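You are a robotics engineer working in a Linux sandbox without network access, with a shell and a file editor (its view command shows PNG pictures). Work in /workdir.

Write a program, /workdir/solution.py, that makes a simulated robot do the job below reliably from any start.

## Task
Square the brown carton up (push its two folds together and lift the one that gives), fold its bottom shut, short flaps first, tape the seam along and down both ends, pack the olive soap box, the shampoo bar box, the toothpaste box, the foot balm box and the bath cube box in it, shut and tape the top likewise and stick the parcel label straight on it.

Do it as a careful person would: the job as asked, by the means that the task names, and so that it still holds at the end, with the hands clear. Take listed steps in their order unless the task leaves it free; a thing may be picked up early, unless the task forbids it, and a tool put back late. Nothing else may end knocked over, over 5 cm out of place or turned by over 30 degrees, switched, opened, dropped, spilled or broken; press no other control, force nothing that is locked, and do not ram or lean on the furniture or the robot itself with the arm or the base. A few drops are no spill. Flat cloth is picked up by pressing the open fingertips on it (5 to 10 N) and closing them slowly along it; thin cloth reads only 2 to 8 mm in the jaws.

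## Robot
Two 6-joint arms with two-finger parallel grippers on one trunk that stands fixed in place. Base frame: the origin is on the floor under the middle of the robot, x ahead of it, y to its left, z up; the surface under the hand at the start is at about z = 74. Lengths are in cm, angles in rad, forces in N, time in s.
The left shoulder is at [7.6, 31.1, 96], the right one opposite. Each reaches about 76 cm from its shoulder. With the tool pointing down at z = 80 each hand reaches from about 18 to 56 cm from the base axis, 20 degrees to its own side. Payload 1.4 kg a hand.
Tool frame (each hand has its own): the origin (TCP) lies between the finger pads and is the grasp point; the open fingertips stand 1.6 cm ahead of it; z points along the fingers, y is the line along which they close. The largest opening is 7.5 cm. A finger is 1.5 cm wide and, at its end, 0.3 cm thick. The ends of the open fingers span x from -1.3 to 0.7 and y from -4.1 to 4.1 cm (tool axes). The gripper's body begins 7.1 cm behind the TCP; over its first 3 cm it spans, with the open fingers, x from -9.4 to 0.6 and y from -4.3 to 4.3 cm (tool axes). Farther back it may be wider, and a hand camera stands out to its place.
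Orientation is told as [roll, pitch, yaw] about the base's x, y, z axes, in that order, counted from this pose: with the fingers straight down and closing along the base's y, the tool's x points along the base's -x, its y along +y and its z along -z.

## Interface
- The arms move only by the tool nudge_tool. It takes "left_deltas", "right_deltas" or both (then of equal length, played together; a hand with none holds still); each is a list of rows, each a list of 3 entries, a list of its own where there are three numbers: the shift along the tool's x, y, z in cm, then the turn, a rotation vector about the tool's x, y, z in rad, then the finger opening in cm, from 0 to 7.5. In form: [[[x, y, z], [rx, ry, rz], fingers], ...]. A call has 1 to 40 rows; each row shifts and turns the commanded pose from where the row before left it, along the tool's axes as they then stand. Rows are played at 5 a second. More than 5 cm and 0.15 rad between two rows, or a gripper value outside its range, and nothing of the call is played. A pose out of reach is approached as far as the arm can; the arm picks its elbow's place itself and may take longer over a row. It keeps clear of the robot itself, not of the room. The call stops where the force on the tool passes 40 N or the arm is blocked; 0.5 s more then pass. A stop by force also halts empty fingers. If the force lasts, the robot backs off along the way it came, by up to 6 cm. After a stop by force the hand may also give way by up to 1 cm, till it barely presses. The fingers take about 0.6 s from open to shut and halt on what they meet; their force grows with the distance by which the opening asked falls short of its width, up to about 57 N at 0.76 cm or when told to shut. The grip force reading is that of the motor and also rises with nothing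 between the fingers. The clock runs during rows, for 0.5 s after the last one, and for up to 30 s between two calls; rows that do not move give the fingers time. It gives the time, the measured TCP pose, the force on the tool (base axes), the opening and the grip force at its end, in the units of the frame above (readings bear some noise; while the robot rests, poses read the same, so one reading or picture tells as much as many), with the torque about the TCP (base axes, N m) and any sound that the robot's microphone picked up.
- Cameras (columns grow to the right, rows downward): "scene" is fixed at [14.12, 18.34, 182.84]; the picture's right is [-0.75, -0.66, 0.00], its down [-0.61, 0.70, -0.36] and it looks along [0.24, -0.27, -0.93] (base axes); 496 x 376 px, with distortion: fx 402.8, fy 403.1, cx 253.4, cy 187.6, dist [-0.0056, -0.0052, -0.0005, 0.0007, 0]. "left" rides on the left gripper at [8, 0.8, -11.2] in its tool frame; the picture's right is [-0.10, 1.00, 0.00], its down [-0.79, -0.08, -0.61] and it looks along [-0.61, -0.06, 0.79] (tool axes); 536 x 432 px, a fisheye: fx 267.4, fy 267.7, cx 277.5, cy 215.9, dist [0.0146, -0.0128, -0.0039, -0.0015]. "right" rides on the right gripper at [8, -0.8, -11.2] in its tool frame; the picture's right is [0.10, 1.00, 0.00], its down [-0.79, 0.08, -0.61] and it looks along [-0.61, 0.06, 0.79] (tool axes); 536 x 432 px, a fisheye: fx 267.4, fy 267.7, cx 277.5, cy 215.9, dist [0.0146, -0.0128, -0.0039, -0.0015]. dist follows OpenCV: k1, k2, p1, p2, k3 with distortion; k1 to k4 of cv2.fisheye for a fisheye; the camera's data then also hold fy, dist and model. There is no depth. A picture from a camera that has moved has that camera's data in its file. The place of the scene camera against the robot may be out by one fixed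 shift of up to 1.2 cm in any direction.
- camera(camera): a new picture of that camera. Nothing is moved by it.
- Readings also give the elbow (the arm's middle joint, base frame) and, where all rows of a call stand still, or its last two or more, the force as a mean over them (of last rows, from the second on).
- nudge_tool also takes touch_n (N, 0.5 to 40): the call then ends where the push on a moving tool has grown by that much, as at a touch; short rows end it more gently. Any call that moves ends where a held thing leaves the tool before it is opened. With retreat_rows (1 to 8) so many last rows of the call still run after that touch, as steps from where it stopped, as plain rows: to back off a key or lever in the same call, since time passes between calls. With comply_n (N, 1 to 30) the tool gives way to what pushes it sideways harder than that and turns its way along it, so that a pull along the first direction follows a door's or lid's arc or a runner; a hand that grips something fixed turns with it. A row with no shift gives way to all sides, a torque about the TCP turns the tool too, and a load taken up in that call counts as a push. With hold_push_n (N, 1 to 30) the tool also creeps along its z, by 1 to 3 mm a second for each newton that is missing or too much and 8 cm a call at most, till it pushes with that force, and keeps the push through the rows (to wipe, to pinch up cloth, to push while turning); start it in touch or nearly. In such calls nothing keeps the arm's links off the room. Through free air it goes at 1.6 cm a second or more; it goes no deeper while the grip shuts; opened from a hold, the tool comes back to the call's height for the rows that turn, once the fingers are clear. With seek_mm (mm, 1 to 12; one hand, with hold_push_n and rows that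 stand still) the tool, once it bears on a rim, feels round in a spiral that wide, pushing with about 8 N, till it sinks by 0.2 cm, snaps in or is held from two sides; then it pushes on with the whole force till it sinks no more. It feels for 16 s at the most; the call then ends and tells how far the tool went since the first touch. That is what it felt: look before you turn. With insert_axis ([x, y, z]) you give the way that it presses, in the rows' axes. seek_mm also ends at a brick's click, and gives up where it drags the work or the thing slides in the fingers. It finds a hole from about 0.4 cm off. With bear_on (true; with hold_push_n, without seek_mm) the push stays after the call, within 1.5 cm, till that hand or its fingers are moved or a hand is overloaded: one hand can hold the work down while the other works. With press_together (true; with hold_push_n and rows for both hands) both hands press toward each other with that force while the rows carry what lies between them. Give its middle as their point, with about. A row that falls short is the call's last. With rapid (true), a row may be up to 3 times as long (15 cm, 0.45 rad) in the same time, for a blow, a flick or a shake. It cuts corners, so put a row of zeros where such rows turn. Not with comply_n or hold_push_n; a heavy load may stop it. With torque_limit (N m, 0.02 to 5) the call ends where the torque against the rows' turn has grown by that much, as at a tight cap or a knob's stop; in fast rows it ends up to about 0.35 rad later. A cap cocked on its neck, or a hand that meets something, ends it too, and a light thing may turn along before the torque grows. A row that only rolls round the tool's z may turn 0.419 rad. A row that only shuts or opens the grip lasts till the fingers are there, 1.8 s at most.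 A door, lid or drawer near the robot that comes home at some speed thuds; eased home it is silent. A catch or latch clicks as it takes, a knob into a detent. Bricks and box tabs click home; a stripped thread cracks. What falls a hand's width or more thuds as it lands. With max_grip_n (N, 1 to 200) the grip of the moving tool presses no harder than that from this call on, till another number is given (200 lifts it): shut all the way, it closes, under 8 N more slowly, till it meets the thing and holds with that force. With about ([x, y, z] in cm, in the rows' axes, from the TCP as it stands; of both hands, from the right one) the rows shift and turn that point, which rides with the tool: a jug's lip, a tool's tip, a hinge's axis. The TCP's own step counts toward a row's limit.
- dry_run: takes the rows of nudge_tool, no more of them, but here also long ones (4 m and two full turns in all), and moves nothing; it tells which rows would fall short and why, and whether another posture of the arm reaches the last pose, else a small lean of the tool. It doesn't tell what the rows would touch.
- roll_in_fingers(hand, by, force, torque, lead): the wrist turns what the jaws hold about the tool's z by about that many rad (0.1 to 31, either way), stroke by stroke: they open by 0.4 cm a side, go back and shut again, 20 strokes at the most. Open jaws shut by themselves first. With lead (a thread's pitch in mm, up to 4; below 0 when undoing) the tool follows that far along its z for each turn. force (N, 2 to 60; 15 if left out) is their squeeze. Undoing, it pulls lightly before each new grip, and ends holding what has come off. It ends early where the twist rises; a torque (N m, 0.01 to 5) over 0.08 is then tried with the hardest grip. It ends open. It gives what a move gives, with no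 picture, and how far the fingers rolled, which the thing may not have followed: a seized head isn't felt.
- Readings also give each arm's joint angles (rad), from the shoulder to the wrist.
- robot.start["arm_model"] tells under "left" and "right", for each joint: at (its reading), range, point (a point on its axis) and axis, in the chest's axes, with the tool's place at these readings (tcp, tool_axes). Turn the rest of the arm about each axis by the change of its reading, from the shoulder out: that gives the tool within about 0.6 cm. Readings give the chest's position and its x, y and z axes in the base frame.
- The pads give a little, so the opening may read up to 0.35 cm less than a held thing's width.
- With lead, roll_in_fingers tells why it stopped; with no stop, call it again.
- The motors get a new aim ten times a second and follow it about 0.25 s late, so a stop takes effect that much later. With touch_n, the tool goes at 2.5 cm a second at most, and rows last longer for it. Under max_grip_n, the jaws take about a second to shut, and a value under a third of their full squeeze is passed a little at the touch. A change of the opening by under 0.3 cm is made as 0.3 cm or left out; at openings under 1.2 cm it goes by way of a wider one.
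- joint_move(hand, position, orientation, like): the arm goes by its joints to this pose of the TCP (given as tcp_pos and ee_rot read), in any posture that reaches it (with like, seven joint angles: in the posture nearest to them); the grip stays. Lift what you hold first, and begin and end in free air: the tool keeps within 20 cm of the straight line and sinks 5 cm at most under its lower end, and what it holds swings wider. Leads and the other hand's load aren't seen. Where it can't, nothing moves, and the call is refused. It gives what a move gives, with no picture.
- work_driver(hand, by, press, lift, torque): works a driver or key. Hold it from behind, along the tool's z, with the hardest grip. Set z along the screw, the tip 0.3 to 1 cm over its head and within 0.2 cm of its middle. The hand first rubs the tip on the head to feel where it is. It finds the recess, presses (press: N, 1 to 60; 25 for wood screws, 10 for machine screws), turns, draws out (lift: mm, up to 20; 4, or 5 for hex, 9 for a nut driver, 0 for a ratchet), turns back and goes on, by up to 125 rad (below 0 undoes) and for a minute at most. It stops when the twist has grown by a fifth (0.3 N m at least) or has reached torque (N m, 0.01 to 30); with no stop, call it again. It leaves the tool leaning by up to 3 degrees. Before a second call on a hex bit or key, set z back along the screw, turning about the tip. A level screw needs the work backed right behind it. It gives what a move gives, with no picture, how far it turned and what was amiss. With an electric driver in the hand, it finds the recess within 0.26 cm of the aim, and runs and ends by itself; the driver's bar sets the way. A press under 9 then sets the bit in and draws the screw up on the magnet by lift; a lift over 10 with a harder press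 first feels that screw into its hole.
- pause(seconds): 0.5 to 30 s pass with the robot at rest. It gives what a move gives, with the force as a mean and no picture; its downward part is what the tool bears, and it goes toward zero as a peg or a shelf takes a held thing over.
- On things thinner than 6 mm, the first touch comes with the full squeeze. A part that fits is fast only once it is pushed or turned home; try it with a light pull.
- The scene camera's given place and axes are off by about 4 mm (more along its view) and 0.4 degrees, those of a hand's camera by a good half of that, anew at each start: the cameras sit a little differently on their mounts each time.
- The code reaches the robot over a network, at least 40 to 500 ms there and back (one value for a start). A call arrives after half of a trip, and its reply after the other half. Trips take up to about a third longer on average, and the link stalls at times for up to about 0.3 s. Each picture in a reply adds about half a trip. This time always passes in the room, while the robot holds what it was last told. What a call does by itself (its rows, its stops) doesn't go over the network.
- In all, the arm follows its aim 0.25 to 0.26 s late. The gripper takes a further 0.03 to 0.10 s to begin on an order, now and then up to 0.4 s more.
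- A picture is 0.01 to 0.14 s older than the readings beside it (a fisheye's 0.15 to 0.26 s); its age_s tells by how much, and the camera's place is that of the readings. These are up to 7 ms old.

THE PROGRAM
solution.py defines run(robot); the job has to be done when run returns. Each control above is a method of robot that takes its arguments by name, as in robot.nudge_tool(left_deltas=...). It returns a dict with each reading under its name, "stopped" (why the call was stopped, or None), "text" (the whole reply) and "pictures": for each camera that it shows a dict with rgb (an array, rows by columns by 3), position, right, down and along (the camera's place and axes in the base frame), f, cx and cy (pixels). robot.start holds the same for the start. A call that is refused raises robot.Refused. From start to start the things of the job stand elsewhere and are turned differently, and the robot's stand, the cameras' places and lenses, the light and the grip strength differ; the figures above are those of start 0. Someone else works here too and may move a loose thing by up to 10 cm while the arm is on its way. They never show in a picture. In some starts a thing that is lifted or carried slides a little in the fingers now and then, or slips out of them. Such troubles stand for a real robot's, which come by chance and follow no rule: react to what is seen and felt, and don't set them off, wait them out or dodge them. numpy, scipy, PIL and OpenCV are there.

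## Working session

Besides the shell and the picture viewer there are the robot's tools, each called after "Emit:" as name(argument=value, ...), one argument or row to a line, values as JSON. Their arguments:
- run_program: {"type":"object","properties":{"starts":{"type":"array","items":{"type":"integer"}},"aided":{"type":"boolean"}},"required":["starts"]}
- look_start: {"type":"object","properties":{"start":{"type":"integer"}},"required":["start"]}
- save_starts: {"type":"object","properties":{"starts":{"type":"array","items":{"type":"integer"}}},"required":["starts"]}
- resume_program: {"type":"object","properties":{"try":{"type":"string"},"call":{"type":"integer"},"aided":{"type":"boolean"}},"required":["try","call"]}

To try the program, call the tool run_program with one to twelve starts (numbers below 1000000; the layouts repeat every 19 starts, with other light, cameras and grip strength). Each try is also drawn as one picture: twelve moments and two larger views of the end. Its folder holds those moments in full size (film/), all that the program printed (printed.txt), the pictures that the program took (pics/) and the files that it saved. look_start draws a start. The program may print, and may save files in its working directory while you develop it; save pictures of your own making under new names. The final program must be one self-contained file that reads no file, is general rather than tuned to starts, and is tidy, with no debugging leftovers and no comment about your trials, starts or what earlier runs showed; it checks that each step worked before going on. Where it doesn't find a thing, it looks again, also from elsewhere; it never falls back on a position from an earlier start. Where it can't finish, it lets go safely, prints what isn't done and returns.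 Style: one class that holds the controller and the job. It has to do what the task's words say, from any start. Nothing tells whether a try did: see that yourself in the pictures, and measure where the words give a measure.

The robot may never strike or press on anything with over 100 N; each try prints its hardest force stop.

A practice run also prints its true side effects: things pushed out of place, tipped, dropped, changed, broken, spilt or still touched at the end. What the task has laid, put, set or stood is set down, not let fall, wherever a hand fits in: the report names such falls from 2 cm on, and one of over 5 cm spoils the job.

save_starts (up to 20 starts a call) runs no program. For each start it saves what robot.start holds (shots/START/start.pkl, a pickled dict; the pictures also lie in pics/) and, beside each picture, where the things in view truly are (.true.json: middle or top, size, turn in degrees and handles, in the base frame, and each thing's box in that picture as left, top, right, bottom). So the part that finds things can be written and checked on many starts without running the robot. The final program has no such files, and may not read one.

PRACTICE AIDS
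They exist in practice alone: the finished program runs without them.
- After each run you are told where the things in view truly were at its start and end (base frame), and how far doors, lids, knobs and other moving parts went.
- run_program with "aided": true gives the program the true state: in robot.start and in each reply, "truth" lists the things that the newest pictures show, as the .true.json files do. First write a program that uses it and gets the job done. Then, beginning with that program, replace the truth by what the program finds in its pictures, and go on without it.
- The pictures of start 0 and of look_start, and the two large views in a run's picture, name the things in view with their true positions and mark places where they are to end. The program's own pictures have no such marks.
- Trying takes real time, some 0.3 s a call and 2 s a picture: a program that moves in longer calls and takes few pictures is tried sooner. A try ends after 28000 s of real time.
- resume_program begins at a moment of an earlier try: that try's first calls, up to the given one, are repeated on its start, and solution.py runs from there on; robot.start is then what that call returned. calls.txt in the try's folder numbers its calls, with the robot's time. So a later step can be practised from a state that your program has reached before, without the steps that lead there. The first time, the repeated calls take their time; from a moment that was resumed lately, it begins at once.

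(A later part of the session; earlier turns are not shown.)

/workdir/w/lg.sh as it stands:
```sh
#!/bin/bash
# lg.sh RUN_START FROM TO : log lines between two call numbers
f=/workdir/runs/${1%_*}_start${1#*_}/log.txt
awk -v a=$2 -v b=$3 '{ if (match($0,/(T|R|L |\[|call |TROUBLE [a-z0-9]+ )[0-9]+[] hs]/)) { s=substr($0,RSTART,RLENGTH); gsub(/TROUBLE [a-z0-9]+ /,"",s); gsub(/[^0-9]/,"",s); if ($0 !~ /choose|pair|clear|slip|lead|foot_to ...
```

```bash
cd /workdir; cat src/f_flaps.py
```

```text
    # ---------------------------------------------------------------- shutting and taping

    def at_flap(self, k, posture, bent, push=0.0, off=0.0, along=0.0, outward=0.0):
        """The aim that has the shut fingertips on the outside of a flap that is bent in so far."""
        spin, lean, sweep = posture
        crease, out = side_of(self.carton, k)
        flap = flap_of(self.carton, k, bent).R
        lean = min(lean, np.interp(bent, [10, 90], [80, 25]) if k % 2 else 171 - bent)
        R = tilted(spin, lean, sweep * np.interp(bent, [60, 130], [1, 0.3]), -out)
        radius = np.interp(bent, [30, 90], [6.7, 5.7]) if k % 2 else 6.3
        edge = TIP + np.array([0.75, 0.3, 0.0]) * np.clip(-5 * flap[:, 0] @ R, -1, 1)
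        spot = crease + radius * flap[:, 2] + (0.2 + off) * flap[:, 0] + along * self.seam()[1]
        return fingertip(spot, R, 0.0, outward * flap[:, 2] - push * flap[:, 0], edge)

    def on_flap(self, hand, k):
        """Where the fingertips are about a flap's crease (angle, distance), and how they push across and along it."""
        crease, out = side_of(self.carton, k)
        off, force = self.point(hand, self.aim[hand].at) - crease, self.felt(hand, self.aim[hand].at)
        bent = np.degrees(np.arctan2(-off @ out, off[2]))
        flap = flap_of(self.carton, k, bent).R
        return bent, off @ flap[:, 2], -force @ flap[:, 0], force @ flap[:, 2]

    def folding(self, angles):
        """Flaps that go through these angles, for each side its own, as obstacles that give way to the fingertips."""
        ways = [[flap_of(self.carton, k, bent) for bent in way] for k, way in angles.items()]
        return [Block(np.array([[flap.centre - 2.0 * flap.R[:, 0]] for flap in way]),
                      np.array([flap.R for flap in way]), way[0].half) for way in ways]

    def shut_short_flaps(self, **last):
        """Pushes the short flaps in and creases them, each hand to its last angle."""
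        tube, sides = self.carton, self.ends(self.carton)

        def way(hand, count):
            return np.minimum(np.linspace(0, max(last.values()), count), last[hand])

        def plan(hand, *posture):
            return [self.at_flap(sides[hand], posture, 0, 0, 3.0),
                    *(self.at_flap(sides[hand], posture, bent, 4.5) for bent in way(hand, 6))]

        self.blocks["short flaps"] = self.folding({sides[hand]: [0, *way(hand, 6)] for hand in SIDE})
        try:
            chosen = self.choose_pair(plan, FLAP_POSTURES, "fold the short flaps", ("carton", "walls", *BOXES),
                                      need=1.0, enough=2.0, count=20)
        finally:
            self.note(tube)

        def both(steps):
            return {hand: [self.at_flap(sides[hand], chosen[hand], *step) for step in steps(hand)] for hand in SIDE}

        self.approach(**both(lambda hand: [(0, 0, 3.0)]))
        self.move(**both(lambda hand: [(bent, min(4.5, bent / 5)) for bent in way(hand, 12)]), step=1.3)
        self.dbg("pushed", *SIDE)  #dbg
        for hand in SIDE:
            bent, far = self.on_flap(hand, sides[hand])[:2]
            if bent < last[hand] - 25 or not 3.5 < far < 8.5:
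                raise Trouble("a short flap does not go in")
        self.wait(10)
        self.move(**both(lambda hand: [(last[hand] - back, 0, off) for back, off in
                                       ((12, 0), (30, 0), (45, 0), (58, 0), (60, 2))]), step=2.0)
        flaps = {sides[hand]: 0.75 * (last[hand] - 25) for hand in SIDE}
        self.note(tube._replace(flaps=tuple(flaps.get(k, 0) for k in range(4))))

    def pin_short_flap(self):
        """Presses the right short flap onto the boxes, hard enough to hold the carton still. Gives the way back."""
        top, d, across = self.seam()

        def plan(_, *posture):
            return [fingertip(top + along * d - 2.3 * across + z * UP, tilted(*posture, d), 0.0, -push * UP)
                    for along, z, push in ((-13, 6, 0), (-8.6, 4, 0), (-8.6, 0, 8), (-8.6, -1.2, 22))]

        self.blocks["long flaps"] += [flap_of(self.carton, self.ends(self.carton, 1)["left"], bent) for bent in (25, 50, 70, 90)]
        options = choices(graded(range(0, 360, 15)), graded(range(-20, 21, 10), 10, 100), graded(range(-20, 21, 10), 0, 50))
        aims = plan("right", *self.choose(["right"], plan, options, "hold the short flap down",
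                                          ignore=("carton", "walls", "short flaps", *BOXES), enough=1.5)[1])
        self.approach(right=aims[0])
        self.move(right=aims[1:], step=1.5)
        self.dbg("pinned", "right")  #dbg
        if not -4.0 < self.point("right")[2] - top[2] < 0.2:
            raise Trouble("the short flap is not under the fingertips")
        return aims[1::-1]

    def slipperiness(self, hand, k, along, posture):
        """How readily the fingertips slide on a long flap that they push, for the way the arm gives."""
        aim, flap = self.at_flap(k, posture, 15, 0, 0, along), flap_of(self.carton, k, 15).R
        levers = joint_torques(self.arms[hand], self.solved(hand, [aim])[0][0], aim.p + aim.R @ aim.at, flap[:, [2, 0]])
        give = levers.T @ (levers / STIFFNESS[:, None])
        steadiness = np.linalg.eigvalsh(np.linalg.pinv(give) + 1.25 * np.array([[0, 1], [1, 0]]))[0]
        return max(1.8 - steadiness, 0) + 5 * abs(give[0, 1])

    def fold_down(self, hands, alongs):
        """Pushes these hands' long flaps down and holds them, in steps from wherever the fingertips have got to.
        Gives the hands' ways back."""
        sides = self.ends(self.carton, 1)
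        steps = [(0, 0, 3.0), (0, 0, 0), *((bent, 8.5, 0) for bent in (18, 36, 54, 72)), (90, 16, 0)]

        def aims(hand, option, *part):
            return [self.at_flap(sides[hand], option[1], *step[:3], option[0], *step[3:]) for step in part]

        def plan(hand, *option):
            return aims(hand, option, *steps)

        self.blocks["long flaps"] = self.folding({sides[hand]: [step[0] for step in steps] for hand in hands})
        postures = choices(graded(range(0, 360, 20)), graded(range(40, 81, 10)), graded(range(-60, 61, 15), 0, 150))
        options = {hand: sorted((cost + self.slipperiness(hand, sides[hand], *option), option)
                                for cost, option in choices(alongs, postures)) for hand in hands}
        rules = dict(ignore=("carton", "walls", "short flaps", *BOXES), enough=2.0)
        try:
            if len(hands) == 2:
                chosen = self.choose_pair(plan, options, "fold the long flaps", need=1.0, count=30, **rules)
            else:
                chosen = dict([self.choose(hands, plan, options[hands[0]], "fold a long flap", **rules)])
        finally:
            self.note(self.carton)
        print("      slip", [F(self.slipperiness(h, sides[h], *o), 2) for h, o in chosen.items()])  #dbg
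        (self.approach if len(hands) == 2 else self.travel)(**{hand: plan(hand, *chosen[hand])[0] for hand in hands})
        self.move(**{hand: aims(hand, chosen[hand], steps[1]) for hand in hands}, step=1.5)
        for _ in range(16):
            state = {hand: self.on_flap(hand, sides[hand]) for hand in hands}
            print("      flap", self.robot.n, *[F(s) for s in state.values()], self.truth(quiet=True) and self.flap_angles())  #dbg
            least = min(bent for bent, *_ in state.values())
            if least > 74 or not all(3.0 < far < 8.8 for _, far, *_ in state.values()):
                break
            self.move(**{hand: aims(hand, chosen[hand], (least + 12, np.clip(push, 1, 11), 0, np.clip(outward, -2, 2)))
                         for hand, (_, _, push, outward) in state.items()}, step=1.5)
        ways = {hand: aims(hand, chosen[hand], (max(least - 8, 0), 2, 0), (max(least - 30, 0), 0, 0), (max(least - 40, 0), 0, 2))
                for hand in hands}
        if least > 74:
            self.move(**{hand: aims(hand, chosen[hand], (90, 10, 0), steps[-1]) for hand in hands}, step=1.5)
            self.dbg("pushed", *hands)  #dbg
        state = {sides[hand]: self.on_flap(hand, sides[hand]) for hand in hands}
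        down = [k for k, (bent, far, *_) in state.items() if 76 < bent < 108 and 3.0 < far < 8.8]
        if down:
            self.note(self.carton._replace(flaps=tuple(bent if k % 2 and k not in down else 90
                                                       for k, bent in enumerate(self.carton.flaps))))
        if len(down) < len(hands):
            self.move(**ways, step=1.5)
            raise Trouble("a long flap does not go down")
        return ways

    def let_flaps_up(self):
        """Takes the long flaps that were held down to have sprung back."""
        self.note(self.carton._replace(flaps=tuple(min(bent, 50) if k % 2 else bent
                                                   for k, bent in enumerate(self.carton.flaps))))

    def shut_long_flaps(self):
        """Pushes the long flaps in. One that is part way in goes first and holds the carton for the other; so does
        the far one where a short flap stands up and has to be held down for it."""
        tube, sides = self.carton, self.ends(self.carton, 1)
        first = max(SIDE, key=lambda hand: tube.flaps[sides[hand]])
        beside = graded((-5, -3.5, -2), -5, 5)
        if tube.flaps[sides[first]] > 30:
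            ways = self.fold_down([first], beside)
            ways.update(self.fold_down([OTHER[first]], beside))
        elif tube.shut:
            away = self.pin_short_flap()
            ways = self.fold_down(["left"], beside[:2])
            self.move(right=away, step=2.5)
            ways.update(self.fold_down(["right"], beside))
        else:
            ways = self.fold_down(list(SIDE), graded((0,)))
        self.wait(2)
        self.move(**ways, step=2.0)
        self.let_flaps_up()

    def seam(self):
        """The middle of the shut carton's top, the way along the seam toward the left, and the way across it."""
        d = self.carton.R[:, 0] * np.sign(self.carton.R[1, 0])
        return self.carton.centre + (HINGE[1] + CARD / 2) * UP, d, np.cross(d, UP)

    def hold_seam(self):
        """Presses both long flaps down with the left hand's two fingers."""
        top, d, _ = self.seam()

        def plan(hand, slant):
            return [fingertip(top + 7.5 * d + z * UP, leaning(-d, slant, d), gap, -push * UP, np.array([0.4, 0.0, 1.6]))
                    for z, gap, push in ((9, 7.5, 0), (4.5, 7.5, 0), (2.8, 6.6, 8), (0.1, 5.6, 16))]

        option = self.choose(["left"], plan, choices(graded(range(0, 51, 10), 30, 40)), "hold the flaps down",
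                             ignore=CARTON)[1]
        aims = plan("left", *option)
        self.approach(left=aims[0], ignore=("carton",))
        self.move(left=aims[1:], step=1.2, rest=2)
        if abs(self.point("left", aims[-1].at)[2] - top[2]) > 1.4:
            raise Trouble("the long flaps are not flat under the fingers")
        self.note(self.carton._replace(flaps=(90, 90, 90, 90)))

    def roller(self, along, height, lean, forward=0.0, down=0.0, aside=0.0):
        """The aim that has the gun's roller there at the seam, its handle leaning forward, with that push."""
        top, d, across = self.seam()
        R = turned(d, 3.5) @ turned(across, -lean) @ np.column_stack([-UP, -d, -across])
        spot = top + along * d + height * UP + (aside + self.roller_offset) * across
        return self.gun_aim(spot - R @ GUN_ROLLER, R)._replace(push=forward * d - down * UP)

    def roll(self, *steps, step=1.5):
        """Takes the roller through these steps. Gives where it is then read: along the seam and over the top."""
        self.move(right=[self.roller(*s) for s in steps], step=step, turn=0.08)
        self.dbg_roller(steps[-1])  #dbg
        top, d, _ = self.seam()
        off = self.point("right", self.aim["right"].at) - top
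        return off @ d, off[2]

    def side_hold(self):
        """Aims for the left hand to press on the carton's top from the side, out of the gun's way."""
        top, d, across = self.seam()

        def plan(hand, along, spin, lean, sweep):
            R = tilted(spin, lean, sweep, -across)
            return [fingertip(top + along * d + 6.3 * across + z * UP, R, 0.0, -push * UP)
                    for z, push in ((3, 0), (0, 16))]

        later = self.solved("right", [self.roller(*s) for s in ((-2, 1.2, -5), (4, 1.2, 20), (10, 1.2, 42),
                                                                (13, -6, 50), (19, -6, 35))])[0]
        options = choices(graded((-3, 0, 3), 0, 20), graded(range(0, 360, 45)), graded(range(0, 46, 15), 30, 100),
                          graded(range(-45, 46, 15), 0, 100))
        found = self.ranked("left", plan, options, (*CARTON, "arm"), count=60)
        if not found:
            raise Trouble("there is no way to hold the carton for the tape")
        return max(found, key=lambda f: f[0] + min(2.5, self.arms_apart(
            "right", later, self.solved("left", f[2])[0][1], None, 0.0).min()))[2]

    def tape(self):
        """Lays one strip up the right end, along the seam and down the left end, and pulls it off there."""
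        d = self.seam()[1]
        end, leg = LONG + CARD + 1.2, 7.0
        self.roller_offset = 0.0
        steady = self.side_hold()
        self.travel(right=self.roller(-end - 3.5, 4, 8))
        self.hold_seam()
        self.dbg("hold", "left")  #dbg
        self.roll((-8, 4, -5), step=2.5)
        _, level = self.roll((-8, 3.5, -5, 0, 0, -5.5), (-8, 1.2, -5, 0, 3, -5.5))
        if not -0.2 < level < 2.6:
            raise Trouble("the roller does not find the carton's top")
        self.roll((-8, level + 2, -5, 0, 0, -5.5), (-end - 3.5, level + 2, 6), (-end - 3.5, level - leg, -5), step=2.0)
        wall, _ = self.roll((-end, level - leg, -5), (-end, level - leg, -5, 4.5))
        if abs(wall + end) > 2.5:
            raise Trouble("the roller does not find the carton's end")
        _, z = self.roll((wall, level - leg, -5, 7), (wall, level - 3.3, -5, 7, -1))
        self.roll((wall, 2 * level - 5.3 - z, -5, 6.5, -1))
        self.roll((wall, level - 2, -5, 0.8))
        for over in (0.7, 1.4, 2.1):
            along, z = self.roll((wall, level + over, -5, 0.5, -0.5), (wall + 2, level + over, -5, 0, -0.5))
            if along > wall + 1.4:
                break
        else:
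            raise Trouble("the roller does not get onto the carton")
        self.roll((along, level, -5, 0.3, 2), (along, level, -5, 0.5, 9))
        self.roll((wall + 9.5, level, -5, 1.5, 12))
        self.move(left=self.shifted("left", 3 * UP + 1 * d))
        self.travel(left=steady[0]._replace(gap=0.0))
        self.move(left=steady[1], step=1.2)
        self.dbg("steady", "left")  #dbg
        far = wall + 2 * end
        self.roll((far - 10, level, 20, 1.5, 10), (far - 5.5, level, 42, 1, 9), step=2.0)
        _, level = self.roll((far - 4, level, 50, 1, 7.5))
        for along in np.arange(far - 2.4, far + 3.5, 0.8):
            wall, z = self.roll((along, level, 50, 1, 7))
            if z < level - 1.2:
                break
        else:
            raise Trouble("the roller does not get off the carton")
        self.roll((wall, z, 50), (wall, level - 2.6, 50))
        wall, _ = self.roll((wall - 1.5, level - 2.6, 50, -3, 0.8))
        self.roll((wall, level - 2.4, 50, -5, 0.8), (wall, level - leg - 0.6, 50, -5, 1))
        self.roll((wall, level - leg, 50), (wall + 1.5, level - leg, 40))
        for out in (3, 5, 7, 9, 11):
            self.roll((wall + out, level - leg + 0.3 * out, 30))
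            if "snap" in self.last["text"]:
                break
        self.move(left=steady[0])

    def taped(self):
        """Whether tape shows along the whole seam and down both ends."""
        above = self.see_carton(*part_shut(self.carton))
        top, d, across = self.seam()

        def shows(view, stations):
            points = np.array(stations)[:, None] + np.linspace(-2, 2, 9)[:, None] * across
            tan = sampled(view.tint @ unit(TINTS["tape"]), project(view, points))
            print("      tape", F((tan > 0.62).sum(1), 0), F(np.sort(tan, 1)[:, -4], 2))  #dbg
            return bool(np.all((tan > 0.62).sum(1) >= 4))

        if not shows(above, [top + along * d for along in range(-10, 11, 2)]):
            return False
        for hand, side in SIDE.items():
            edge = top + side * (LONG + CARD) * d
            if any(self.look_at(hand, edge - 4 * UP, far, face=side * d) for far in (24, 20, 28)):
                if not shows(self.look(hand), [edge - down * UP for down in (1.5, 2.5, 3.5)]):
                    return False
            self.park(hand)
        return True
```

```bash
cd /workdir; cat src/i_gun.py src/j_label.py src/z_run.py; cat w/e42.py; cat w/v17.py; cat w/v11.py | head -60
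```

```text
    # ---------------------------------------------------------------- the tape gun

    @staticmethod
    def gun_aim(centre, R, lean=18, side=1, gap=0.0):
        """The tool at the gun's handle, leaning toward its nose; for taping, with the camera on that side (1)."""
        hold = leaning(AHEAD, lean, side * AHEAD)
        return Aim(centre + R @ GUN_GRIP, R @ hold, gap, None, hold.T @ (GUN_ROLLER - GUN_GRIP))

    def at_gun(self, pose, grip, *heights, gap=0.0):
        """The aims at and over the gun as it lies there."""
        return [self.gun_aim(np.array([*pose[:2], 76.9 + z]), turned(UP, pose[2]), *grip, gap) for z in heights]

    def take_gun(self, grip=(18, 1), lift=8):
        self.travel(right=self.at_gun(self.poses["gun"], grip, 8, gap=6.0), rest=2)
        self.confirm("gun", "right")
        if self.gun_home is None:
            self.gun_home = self.poses["gun"]
        self.move(right=self.at_gun(self.poses["gun"], grip, 4, 0, gap=6.0), step=2.0)
        self.fingers("right", 3.2, rest=1, max_grip_n=200)
        self.fingers("right", 0.0)
        self.dbg("gun", "right")  #dbg
        if abs(self.opening("right") - 2.2) > 0.4:
            raise Trouble("the tape gun's handle is not in the fingers")
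        hold = self.gun_aim(np.zeros(3), np.eye(3), *grip)
        balls = np.column_stack([(GUN_BALLS[:, :3] - hold.p) @ hold.R, GUN_BALLS[:, 3]])
        self.held["right"] = Load(balls, (np.array([1.0, 0.0, -0.3]) - hold.p) @ hold.R, 4.5)
        self.carrying["right"] = "gun", grip
        del self.blocks["gun"]
        self.move(right=self.at_gun(self.poses["gun"], grip, lift), step=2.0)

    def lay_gun(self, pose, lift=7):
        over, near, down = self.at_gun(pose, self.carrying["right"][1], lift, 1.5, 0)
        self.travel(right=over)
        self.move(right=near, step=2.0)
        self.move(right=down._replace(push=-5.5 * UP), step=0.5)
        self.held["right"] = self.carrying["right"] = None
        self.move(right=down)
        self.fingers("right", 6.0)
        self.set_pose("gun", pose)
        self.move(right=self.shifted("right", 8 * UP))
        self.dbg_thing("gun", pose)  #dbg

    def shift_gun(self, pose):
        """Lays the gun there, by whichever grip serves both places."""
        def plan(_, *grip):
            return [aim for place in (self.poses["gun"], pose) for aim in self.at_gun(place, grip, 8, 0, gap=6.0)]

        options = choices(graded((10, 20, 30, 40), 20, 40), graded((-1, 1)))
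        self.take_gun(self.choose(["right"], plan, options, "move the tape gun", ignore=("gun", "table", *CARTON))[1], 4)
        self.lay_gun(pose, 4)

    def ready_gun(self):
        """Sees to it that the gun lies out of the way, and such that the hand can take it for taping."""
        def plan(_, *pose):
            return self.at_gun(pose, (18, 1), 8, 0, gap=6.0)

        def fits(pose, slack):
            points = outline(moved(bulk_of("gun"), *pose)[::8], 4.0)
            return (self.rate("right", plan("right", *pose), ("gun", "table", *CARTON))[0] > 0.02 + 0.06 * slack
                    and block_distance(site, points).min() > 2 * slack and self.room(points, ("gun",)) > 3 * slack - 1
                    and (not slack or self.table_margin([pose[:2]]) > min(margin, 6)))

        home = self.poses["gun"]
        site = level_block(*self.site("flat")[0], TABLE, (36, 52, 20))
        margin = self.table_margin([home[:2]])
        if not fits(home, 0):
            options = choices(graded(range(-12, 13, 3), 0, 10), graded(range(-21, 10, 3), 0, 10), graded(range(0, 71, 5), 0, 40))
            pose = next((home + change for _, change in options if fits(home + change, 1)), None)
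            if pose is None:
                raise Trouble("there is no room for the tape gun")
            self.shift_gun(pose)

    def return_gun(self):
        """Lays the gun back where it was."""
        for _ in range(3):
            self.locate("gun")
            off = self.poses["gun"] - self.gun_home
            if np.hypot(*off[:2]) < 2.0 and abs(wrapped(off[2])) < 12:
                return
            self.shift_gun(self.gun_home)
        raise Trouble("the tape gun does not come to lie where it was")

    # ---------------------------------------------------------------- the label

    @staticmethod
    def pinch(spot, way, posture, gap=0.0):
        """The aim that has the fingertips over and under a level sheet, whose far end lies that way."""
        skew, pitch, side = posture
        z = turned(UP, skew) @ way
        return fingertip(spot, turned(np.cross(UP, way), pitch) @ frame(z, side * np.cross(UP, z)), gap)

    def peeling(self, posture):
        """The aims that take the label by its free end and draw it off the feeder."""
        middle, way = np.array([*self.poses["feeder"][:2], 81.5]), heading(self.poses["feeder"][2])
        return [self.pinch(middle - (4 + back) * way + z * UP, way, posture, gap) for back, z, gap in
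                ((7, 1.5, 2.5), (3.5, 0, 2.5), (0, 0, 2.5), (3, 1, 0.0), (8, 7, 0.0), (9, 13, 0.0))]

    def label_place(self, side):
        """The label's middle, on a long flap of the shut carton."""
        return self.seam()[0] + 3.5 * side * self.carton.R[:, 1]

    def laying(self, posture, side, end):
        """The aims that set the label's far end on the carton, lower it and draw the fingers off it."""
        way = end * self.seam()[1]
        far = self.label_place(side) + LABEL[0] / 2 * way
        steps = [(45, 0, 4, 0.0), *((angle, 0, 0, 0.0) for angle in (45, 35, 25, 15, 8)),
                 (8, 0, 0.7, 1.5), (8, 5, 0.7, 1.5), (8, 5, 5, 1.5)]
        return [self.pinch(far - (9.5 * heading(angle)[0] + back) * way + (9.5 * heading(angle)[1] + z) * UP, way, posture, gap)
                for angle, back, z, gap in steps]

    def take_label(self):
        """Takes the label off the feeder, in a way in which it can be laid on the carton."""
        self.locate("feeder")
        del self.blocks["feeder"][1:]
        postures = choices(graded(range(-60, 61, 10), 0, 40), graded((20, 27, 34), 27, 20), graded((-1, 1)))
        postures = [(-score, option) for score, option, _ in
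                    self.ranked("right", lambda _, *o: self.peeling(o), postures, need=-0.1, enough=1.0, count=len(postures))]
        options = choices(postures, graded((1, -1), 1, 2), graded((-1, 1)))
        posture = self.choose(["right"], lambda _, *o: self.laying(*o), options, "lay the label", ignore=CARTON)[1][0]
        self.travel(right=self.peeling(posture)[0], rest=2)
        self.confirm("feeder", "right")
        aims, way = self.peeling(posture), heading(self.poses["feeder"][2])
        self.move(right=aims[1], step=1.2)
        for back in (0.0, 0.8, 1.5):
            self.move(right=aims[2]._replace(p=aims[2].p - back * way), step=1.2, rest=2)
            self.fingers("right", 0.0, rest=5, max_grip_n=30)
            self.dbg_label("pinched")  #dbg
            if self.opening("right") < 0.25:
                break
            self.fingers("right", aims[2].gap)
        else:
            raise Trouble("the label's free end is not in the fingers")
        self.move(right=aims[3:], step=1.2)
        self.dbg_label("peeled")  #dbg
        droop = self.aim["right"].R.T @ (way - 0.8 * UP)
        self.held["right"] = Load(np.array([(*(TIP + far * droop), 3.0) for far in (3, 6)]), TIP, 0.0)
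        self.carrying["right"] = "label", posture

    def lay_label(self):
        """Lays the label in the fingers on the carton."""
        load, posture = self.held["right"], self.carrying["right"][1]
        self.held["right"] = None
        try:
            place = self.choose(["right"], lambda _, *o: self.laying(posture, *o), choices(graded((1, -1), 1, 2), graded((-1, 1))),
                                "lay the label", ignore=CARTON)[1]
        finally:
            self.held["right"] = load
        aims = self.laying(posture, *place)
        self.approach(right=aims[0], ignore=CARTON[:1])
        self.held["right"] = self.carrying["right"] = None
        self.dbg_label("over")  #dbg
        self.move(right=aims[1:6], step=1.0, rest=1)
        self.dbg_label("laid")  #dbg
        self.move(right=aims[6], rest=3)
        self.move(right=aims[7:], step=1.0)
        self.dbg_label("left")  #dbg

    def label_shows(self):
        """Whether the label is seen to lie on the carton."""
        self.park()
        return self.find("label", self.look("scene"), self.carton.centre[:2], 9)

    def press_label(self):
        """Presses the label on, from its middle out."""
        top, d, _ = self.seam()
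        middle = np.array([*self.poses["label"][:2], top[2]])

        def plan(_, spin, lean):
            R = tilted(spin, lean, 0, d)
            return [fingertip(middle + along * d + z * UP, R, 4.0, -push * UP) for along in (0, 4.3, -4.3)
                    for z, push in ((2, 0), (0, 0), (0, 12), (0, 0), (2, 0))]

        options = choices(graded((0, 180)), graded(range(-30, 31, 10), 0, 40))
        hand, option = self.choose(SIDE, plan, options, "press the label on", ignore=(*CARTON, "label"))
        aims = plan(hand, *option)
        self.approach(**{hand: aims[0]}, ignore=CARTON[:1])
        self.move(**{hand: aims[1:]}, step=1.2)
        self.dbg_label("pressed")  #dbg


def run(robot):
    CartonPacker(robot).run()

def run(robot):
    stages(robot)
"""replay see_carton with flap stages: v17.py run:call,call ..."""
from v13 import *
import off, re
off.print=lambda *a: None
FL=float(os.environ.get("FL",10))
for a in sys.argv[1:]:
    run,calls=a.split(':'); run=run.replace('_','_start'); Ls=looks(run); Cs=cartons(run)
    for call in map(int,calls.split(',')):
        p,v,L=view_of(run,call,Ls); c=ctl(L); c.carton=Cs[call][2]; c.look=lambda cam:v; c.table=np.float32([[[40,0]]])
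        if len(sys.argv)>1: c.carton=c.carton._replace(flaps=(90,50,90,50))
        out=[]; c.dbg_carton=lambda view,E,t,s,ag,sc: out.append(f"{F(t.centre[:2])} fl {F(t.flaps,0)} ag {ag:.2f} sup {s:.2f} {F(sc,2)}")
        t0=time.time()
        try: c.see_carton(*part_shut(c.carton),flaps=FL)
        except Trouble as e: out.append(str(e))
        T={t["name"].replace("brown carton ",""):t for t in L[6]}
        print(run[-3:],call,*out,"| true",F(Cs[call][4].centre[:2]),*[f"{''.join(w[0] for w in k.split())}={t['now']:.0f}" for k,t in T.items() if k.endswith("flap") and abs(t['now'])>2],f"{time.time()-t0:.0f}s")
"""v11.py name run:call ... draws the thing as believed after that look"""
from vis import *
def looks(run):
    out={}
    with open(f'/workdir/runs/{run}/looks.pkl','rb') as f:
        while True:
            try: L=revive(pickle.load(f)); out[L[0]]=L
            except EOFError: return out
def view_of(run,call,L=None):
    L=(L or looks(run))[call]; p=pic(pic_of(run,call)); v=developed(p,L[2].balls)
    return p,L[2]._replace(tint=v.tint,light=v.light),L
def ctl(L):
    c=dummy(); c.blocks=dict(L[7]); c.poses=dict(L[8]); c.robot.truth=L[6]; c.robot.n=L[0]; return c
if __name__=="__main__":
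  ims=[]
  for a in sys.argv[2:]:
    run,call=a.split(':'); run=run.replace('_','_start'); p,v,L=view_of(run,int(call)); c=ctl(L)
    name=sys.argv[1]; ok=c.find(name,v,c.poses.get(name,(48,-48))[:2],14)
    im=canvas(p)
    t=c.poses.get(name,c.true_of(name))
    if t is not None:
        cols,bl=zip(*((co,b) for co,bs in looks_of(name) for b in bs)); draw(im,v,moved(bl,*t),cols,screens=c.screens(name))
    ims.append(im)
  sheet(ims,3)
```

```bash
cd /workdir; grep -n "SEE\|Trouble\|STAGE\|stage" runs/077_start214/log.txt | cut -c1-230 | tail -22; cat w/v13.py | head -50; sed -n 1,120p src/dev.py
```

```text
79:   SEE[112] (45.4 -11.5 81.0) yaw -101 sh 43 fl (-1 1 1 -8) agree 0.98 sup 0.96 (1.22 1.20) | err (0.0 0.0) yaw -0.2 sh 0.0   | exp (-0.0 0.1) 0 1
88:   SEE[124] (40.0 -6.0 87.1) yaw -79 sh 55 fl (-2 -2 3 -1) agree 0.91 sup 0.88 (1.13 0.57) | err (0.5 -0.3) yaw 0.1 sh -0.0  [32.0, -2.4, 87.1] | exp (1.0 2.0) 1 -12
97:   SEE[135] (41.2 -3.9 87.1) yaw -90 sh 91 fl (-2 -3 3 2) agree 0.91 sup 0.80 (1.11 1.08) | err (0.5 -0.4) yaw 0.1 sh 0.0  [32.6, -3.5, 87.1] | exp (-0.2 -0.1) -0 -1
104:   SEE[142] (41.3 -3.7 87.1) yaw -90 sh 90 fl (103 -3 89 1) agree 0.94 sup 0.73 (1.12) | err (0.5 -0.5) yaw -0.2 sh 0.0  [32.6, -3.3, 87.1] | exp (-0.0 -0.1) 0 0
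111:   SEE[151] (40.2 -7.0 87.1) yaw -31 sh 90 fl (103 -0 94 -2) agree 0.96 sup 0.83 (1.17 0.78) | err (0.4 -0.4) yaw 1.0 sh 0.0  [35.5, -13.5, 87.1] | exp (0.3 -0.0) -0 0
127:   SEE[168] (40.1 -6.9 87.1) yaw -32 sh 90 fl (98 53 92 52) agree 0.98 sup 0.82 (1.19 0.93 1.07 1.14 1.10 1.17 1.14) | err (0.0 0.0) yaw 0.4 sh 0.0   | exp (0.1 -0.1) 1 -1
163:   SEE[214] (40.2 -6.9 87.1) yaw -30 sh 89 fl (90 90 90 90) agree 0.98 sup 0.76 (1.17 0.93 1.08 1.12 1.10 1.14 1.15) | err (0.5 -0.6) yaw 0.7 sh 0.0  [35.4, -13.3, 87.1] | exp (-0.1 0.0) -1 1
180:   SEE[231] (34.1 -16.7 82.7) yaw -30 sh 90 fl (-1 -2 -1 4) agree 0.97 sup 0.92 (1.20 1.12 0.90 1.13) | err (0.6 -0.5) yaw 0.1 sh 0.0  [33.5, -16.2, 74.2] | exp (-2.7 -5.3) -0 -0
189:   SEE[243] (37.5 -3.4 82.3) yaw -42 sh 90 fl (-2 24 -6 -6) agree 0.95 sup 0.94 (1.15 1.13 1.10 1.17) | err (-7.2 -9.8) yaw -0.5 sh 0.0  [44.7, 6.4, 79.2] | exp (2.5 3.4) 1 -0
195:Trouble: the carton's flap is not in the fingers.
196:   SEE[253] (35.4 -5.9 82.3) yaw -43 sh 90 fl (1 22 -6 -1) agree 0.95 sup 0.94 (1.19 1.14 1.12 1.10) | err (-7.3 -9.7) yaw -0.5 sh 0.0  [42.7, 3.8, 79.2] | exp (2.1 2.5) 1 -0
208:Trouble: the carton's flap is not in the fingers.
209:   SEE[263] (33.1 -9.0 82.3) yaw -41 sh 90 fl (11 20 -2 -24) agree 0.96 sup 0.96 (1.20 1.14 1.15 1.15) | err (-7.1 -9.9) yaw 0.6 sh 0.0  [40.2, 0.9, 79.2] | exp (2.4 3.1) -2 -0
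221:Trouble: the carton's flap is not in the fingers.
222:   SEE[273] (31.0 -12.4 82.3) yaw -42 sh 90 fl (9 16 -3 -22) agree 0.96 sup 0.94 (1.19 1.15 1.17 1.13) | err (-7.5 -9.9) yaw 0.5 sh 0.1  [38.5, -2.5, 79.2] | exp (2.0 3.4) 1 -0
234:Trouble: the carton's flap is not in the fingers.
235:   SEE[283] (29.1 -16.1 82.3) yaw -43 sh 90 fl (7 13 -6 -21) agree 0.95 sup 0.87 (1.17 1.16 1.15 1.15) | err (-7.6 -10.0) yaw 0.3 sh 0.1 btf=-1 [36.7, -6.1, 79.2] | exp (1.9 3.7) 0 -0
247:Trouble: the carton's flap is not in the fingers.
"""v13.py run:call ... carton fits"""
from v11 import *
def cartons(run):
    out={}
    with open(f'/workdir/runs/{run}/cartons.pkl','rb') as f:
        while True:
            try: L=revive(pickle.load(f)); out[L[0]]=L
            except EOFError: return out
if __name__=="__main__":
  ims=[]
  for a in sys.argv[1:]:
    run,call=a.split(':'); run=run.replace('_','_start'); p,v,L=view_of(run,int(call)); c=ctl(L); C=cartons(run)[int(call)]
    im=canvas(p,2); draw(im,v,panels(C[3]),k=2); ims.append(im)
    ev=card_evidence(v,c.screens(*CARTON,"toothpaste box")+[b for n in BOXES for b in c.blocks.get(n,())])
    if len(sys.argv)<4: ims.append(cv2.cvtColor(cv2.resize(np.uint8(127*(ev+1)),None,fx=2,fy=2),cv2.COLOR_GRAY2BGR))
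  sheet(ims,2)

# ---------------------------------------------------------------- development only
import base64, pickle, traceback, zlib


def F(v, n=1):
    return "(" + " ".join(f"{x:.{n}f}" for x in np.ravel(v)) + ")"


plain = lambda o: (type(o).__name__, [plain(x) for x in o]) if hasattr(o, "_fields") else ("dict", {k: plain(v) for k, v in o.items()}) if isinstance(o, dict) else (type(o).__name__, [plain(x) for x in o]) if isinstance(o, (list, tuple)) else ("raw", o)
_print = print
def print(*a):
    with open("log.txt", "a") as f:
        _print(*a, file=f)


class Counting:
    def __init__(self, robot, n):
        self.robot, self.n, self.start, self.Refused = robot, n, robot.start, robot.Refused
        self.truth = robot.start.get("truth")

    def __getattr__(self, name):
        def call(**k):
            r = getattr(self.robot, name)(**k)
            self.n += 1
            new = r.get("truth")
            old = {t["name"]: t for t in self.truth or [] if "centre" in t}
            for t in new or []:
                if t["name"] in old and "carton " not in t["name"] and np.linalg.norm(np.subtract(t["centre"], old[t["name"]]["centre"])) > 1.5:
                    near = min(np.linalg.norm(np.subtract(r[h + "_tcp_pos"], t["centre"])) for h in SIDE) if "left_tcp_pos" in r else 99
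                    grip = min(r.get(h + "_finger_gap", 7.5) if np.linalg.norm(np.subtract(r.get(h + "_tcp_pos", 0), t["centre"])) < 9 else 7.5 for h in SIDE)
                    if "carton" not in t["name"] and grip > 5.9 or near > 25:
                        print(f"   ** MOVED[{self.n}] {t['name']} {old[t['name']]['centre']} {old[t['name']]['yaw']} -> {t['centre']} {t['yaw']} hand {near:.0f}")
            self.truth = new
            return r
        return call


class Dev(CartonPacker):
    T = None
    fake = None

    def play(self, rows, options):
        qs = {h: inverse_kinematics(AS_READ[h], *(np.array([pose[k] for _, pose in rows[h]]) for k in (0, 1)))[0] if h in rows
              else inverse_kinematics(AS_READ[h], *self.sent[h])[0] for h in SIDE}
        qa = {h: self.solved(h, [a for a, _ in rows[h]])[0] if h in rows else self.joints(h) for h in SIDE}
        apart = [self.arms_apart("left", q["left"], q["right"]).min() + 1.5 for q in (qs, qa)]
        if min(apart) < 1.5:
            print("   !! arms apart (cmd, aim)", F(apart))
        for h in rows:
            cen, rad = arm_balls(self.arms[h], qa[h], self.tool_balls(h, rows[h][0][0].gap))
            near = [(round(min((block_distance(b, cen) - rad).min() for b in bl), 1), nm) for nm, bl in self.blocks.items() if bl and nm in ("leaflet", "feeder", "robot") or bl and nm in BOXES and nm not in self.packed and h == "right"]
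            if min(near)[0] < 0.5 and "pinch" not in str(options):
                self.warn(f"{h} {min(near)[0]} {min(near)[1]} in " + "<".join(f.name for f in traceback.extract_stack()[-3:-6:-1]))
        stopped = super().play(rows, options)
        if stopped:
            print(f"   ## STOP[{self.robot.n}]", self.last["stopped"], "in", "<".join(f.name for f in traceback.extract_stack()[-3:-6:-1]))
        return stopped

    def warn(self, text):
        print("   !! near", text)

    def say(self, hand, label="", at=TIP):
        p, R = self.pose(hand)
        a = self.aim[hand]
        print(f"[{self.robot.n}] {label} {hand[0]} at={F(p + R @ at)} e={F(p + R @ at - a.p - a.R @ at)} f={F(self.felt(hand, at))} g={self.opening(hand)} {self.last['stopped'] or ''}")

    def truth(self, label="", cam=None, quiet=False):
        if cam:
            self.robot.camera(camera=cam)
        if self.robot.truth is None:
            return {}
        T = {t["name"].replace("brown carton ", ""): t for t in self.robot.truth}
        self.T = dict(self.T or {}, **T)
        W = {"".join(w[0] for w in k.split()): t["now"] for k, t in T.items() if "now" in t}
        wall = W.get("lw", W.get("rw", 180 - W.get("bw", 180)))
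        s = f"wall={wall:.0f} " + " ".join(f"{k}={a:.0f}" for k, a in sorted(W.items()) if k[-1] == "f" and abs(a) > 0.6)
        c, i = T.get("brown carton"), T.get("inside")
        if not quiet:
            print(f"  T{self.robot.n}", label, s, (c["centre"], c["yaw"], c["tilt"]) if c else "", ("in", i["top"], i["yaw"]) if i and not c else "")
        return T

    def dbg(self, label, *hands):
        self.truth(label)
        if hands:
            print("      ", *[f"{h[0]}: e={F(self.point(h, self.aim[h].at) - self.aim[h].p - self.aim[h].R @ self.aim[h].at)} f={F(self.felt(h, self.aim[h].at))} g={self.opening(h)}" for h in hands], self.last["stopped"] or "")

    def dbg_roller(self, step):
        top, d, n = self.seam()
        at = self.aim["right"].at; p = self.point("right", at) - top; f = self.felt("right", at)
        c = (self.truth(quiet=True).get("brown carton") or {})
        print(f"  R{self.robot.n}", F(step), "->", F([p @ d, p @ n, p[2]]), "f", F([f @ d, f @ n, f[2]]), c.get("centre", ""), c.get("yaw", ""), self.last["stopped"] or "", *re.findall("heard.*", self.last["text"]))

    def dbg_pictures(self):
        self.robot.camera(camera="left")
        T = self.truth("", "scene", True)
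        g = T.get("blue tape gun") or {}
        if "handles" in g:
            top, d, n = self.seam()
            v = unit(np.array(g["centre"]) - g["handles"][0]); R = frame(-n - (-n @ v) * v, v) @ turned(UP, -9.9)
            p = np.array(g["centre"]) + R @ GUN_ROLLER - top
            print("       TRUE roller", F([p @ d, p @ n, p[2]]), g["tilt"], g["yaw"])

    def true_carton(self, E):
        T = self.truth("see", None, True)
        if not T:
            return None
        f = T.get("brown carton")
        if f is None:
            f = dict(T["inside"]) if "inside" in T else None
        ref = self.T["brown carton"] if f is None else f
        R = turned(UP, wrapped(ref["yaw"] - bearing(E.R[:, 0]), 180)) @ E.R
        W = {k: t["now"] for k, t in T.items() if "now" in t}
        shear = W.get("left wall", W.get("right wall", 180 - W.get("back wall", 180 - E.shear)))
        if E.shut: shear = 90.0
        tube = E._replace(R=R, shear=shear)
        for name, ks in (("brown carton", (1, 3)), ("back wall", (1, 3)), ("left wall", (0, 2)), ("right wall", (0, 2))):
            if name in T:
                P = panels(tube)
                off = min((np.array(T[name]["centre"]) - P[k].centre for k in ks), key=np.linalg.norm)
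```

```bash
cd /workdir; w/lg.sh 077_214 180 189 220; grep -n -A9 "choose stand the carton" runs/077_start217/log.txt | sed -n 12,22p | cut -c1-220; cd w; python3 v13.py 077_214:243 077_214:231
```

```text
  R180 (-8.0 4.0 -5.0) -> (-8.2 0.2 4.0) f (-0.1 -0.6 0.3)   
  R181 (-8.0 1.2 -5.0 0.0 3.0 -5.5) -> (-8.1 -5.5 1.4) f (0.1 0.5 -3.8)   
  R182 (-16.5 -5.6 -5.0) -> (-16.4 0.2 -5.1) f (0.1 0.1 -0.9)   
  R183 (-13.0 -5.6 -5.0 4.5) -> (-13.0 0.2 -5.5) f (4.4 -0.9 0.2)   
  R184 (-13.0 -1.9 -5.0 7.0 -1.0) -> (-12.5 0.2 -1.6) f (6.7 -1.0 0.8)    heard: rip
  R185 (-13.0 -0.8 -5.0 6.5 -1.0) -> (-12.5 0.2 -0.2) f (6.3 -0.3 -0.2)    heard: rip
  R186 (-13.0 -0.6 -5.0 0.8) -> (-13.3 0.3 -0.3) f (1.0 -0.7 -0.3)   
  R187 (-11.0 2.1 -5.0 0.0 -0.5) -> (-11.1 0.2 2.3) f (-0.1 -0.7 0.4)   
  R188 (-11.1 1.4 -5.0 0.5 9.0) -> (-10.9 -0.2 1.4) f (0.5 -0.1 -9.1)    heard: rip
  R189 (-3.5 1.4 -5.0 1.5 12.0) -> (-3.1 -0.1 1.3) f (1.2 -0.9 -11.4)    heard: rip
277:   choose stand the carton up [(-0.32, 'left', ((0, 30, 10, -1), -9.170396783231979, (40.0, 0.0)))]
278-      still (1.00 0.00)
279-  T350 gripped wall=89 bbf=90 btf=-7 ftf=1 rbf=94 ([34.5, -16.7, 74.4], -32.0, 2) 
280-       l: e=(-0.1 0.1 -0.3) f=(0.2 -0.5 -0.2) g=0.3 
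281-  T351 turned wall=89 bbf=90 btf=-2 ftf=1 ([44.9, 6.0, 82.6], -41.0, 93) 
282-       l: e=(-0.2 0.1 -0.0) f=(0.8 0.4 -0.0) g=0.3 
283-  T352 down wall=89 bbf=90 btf=-2 ftf=1 rbf=94 ([44.4, 5.7, 79.3], -42.0, 90) 
284-       l: e=(-0.3 0.0 -0.2) f=(0.6 -0.0 0.2) g=0.3 
285-   SEE[356] (37.6 -2.4 82.3) yaw -42 sh 90 fl (-3 0 2 15) agree 0.97 sup 0.94 (1.18 1.17 1.16 1.19) | err (-6.9 -8.1) yaw 0.3 sh -0.0  [44.5, 5.7, 79.2] | exp (2.4 2.4) 1 0
286:   choose stand the carton up [(-0.51, 'left', ((0, 60, 10, -1), 0.7172469044987366, (40.0, 0.0)))]
287-      still (1.00 0.00)
```

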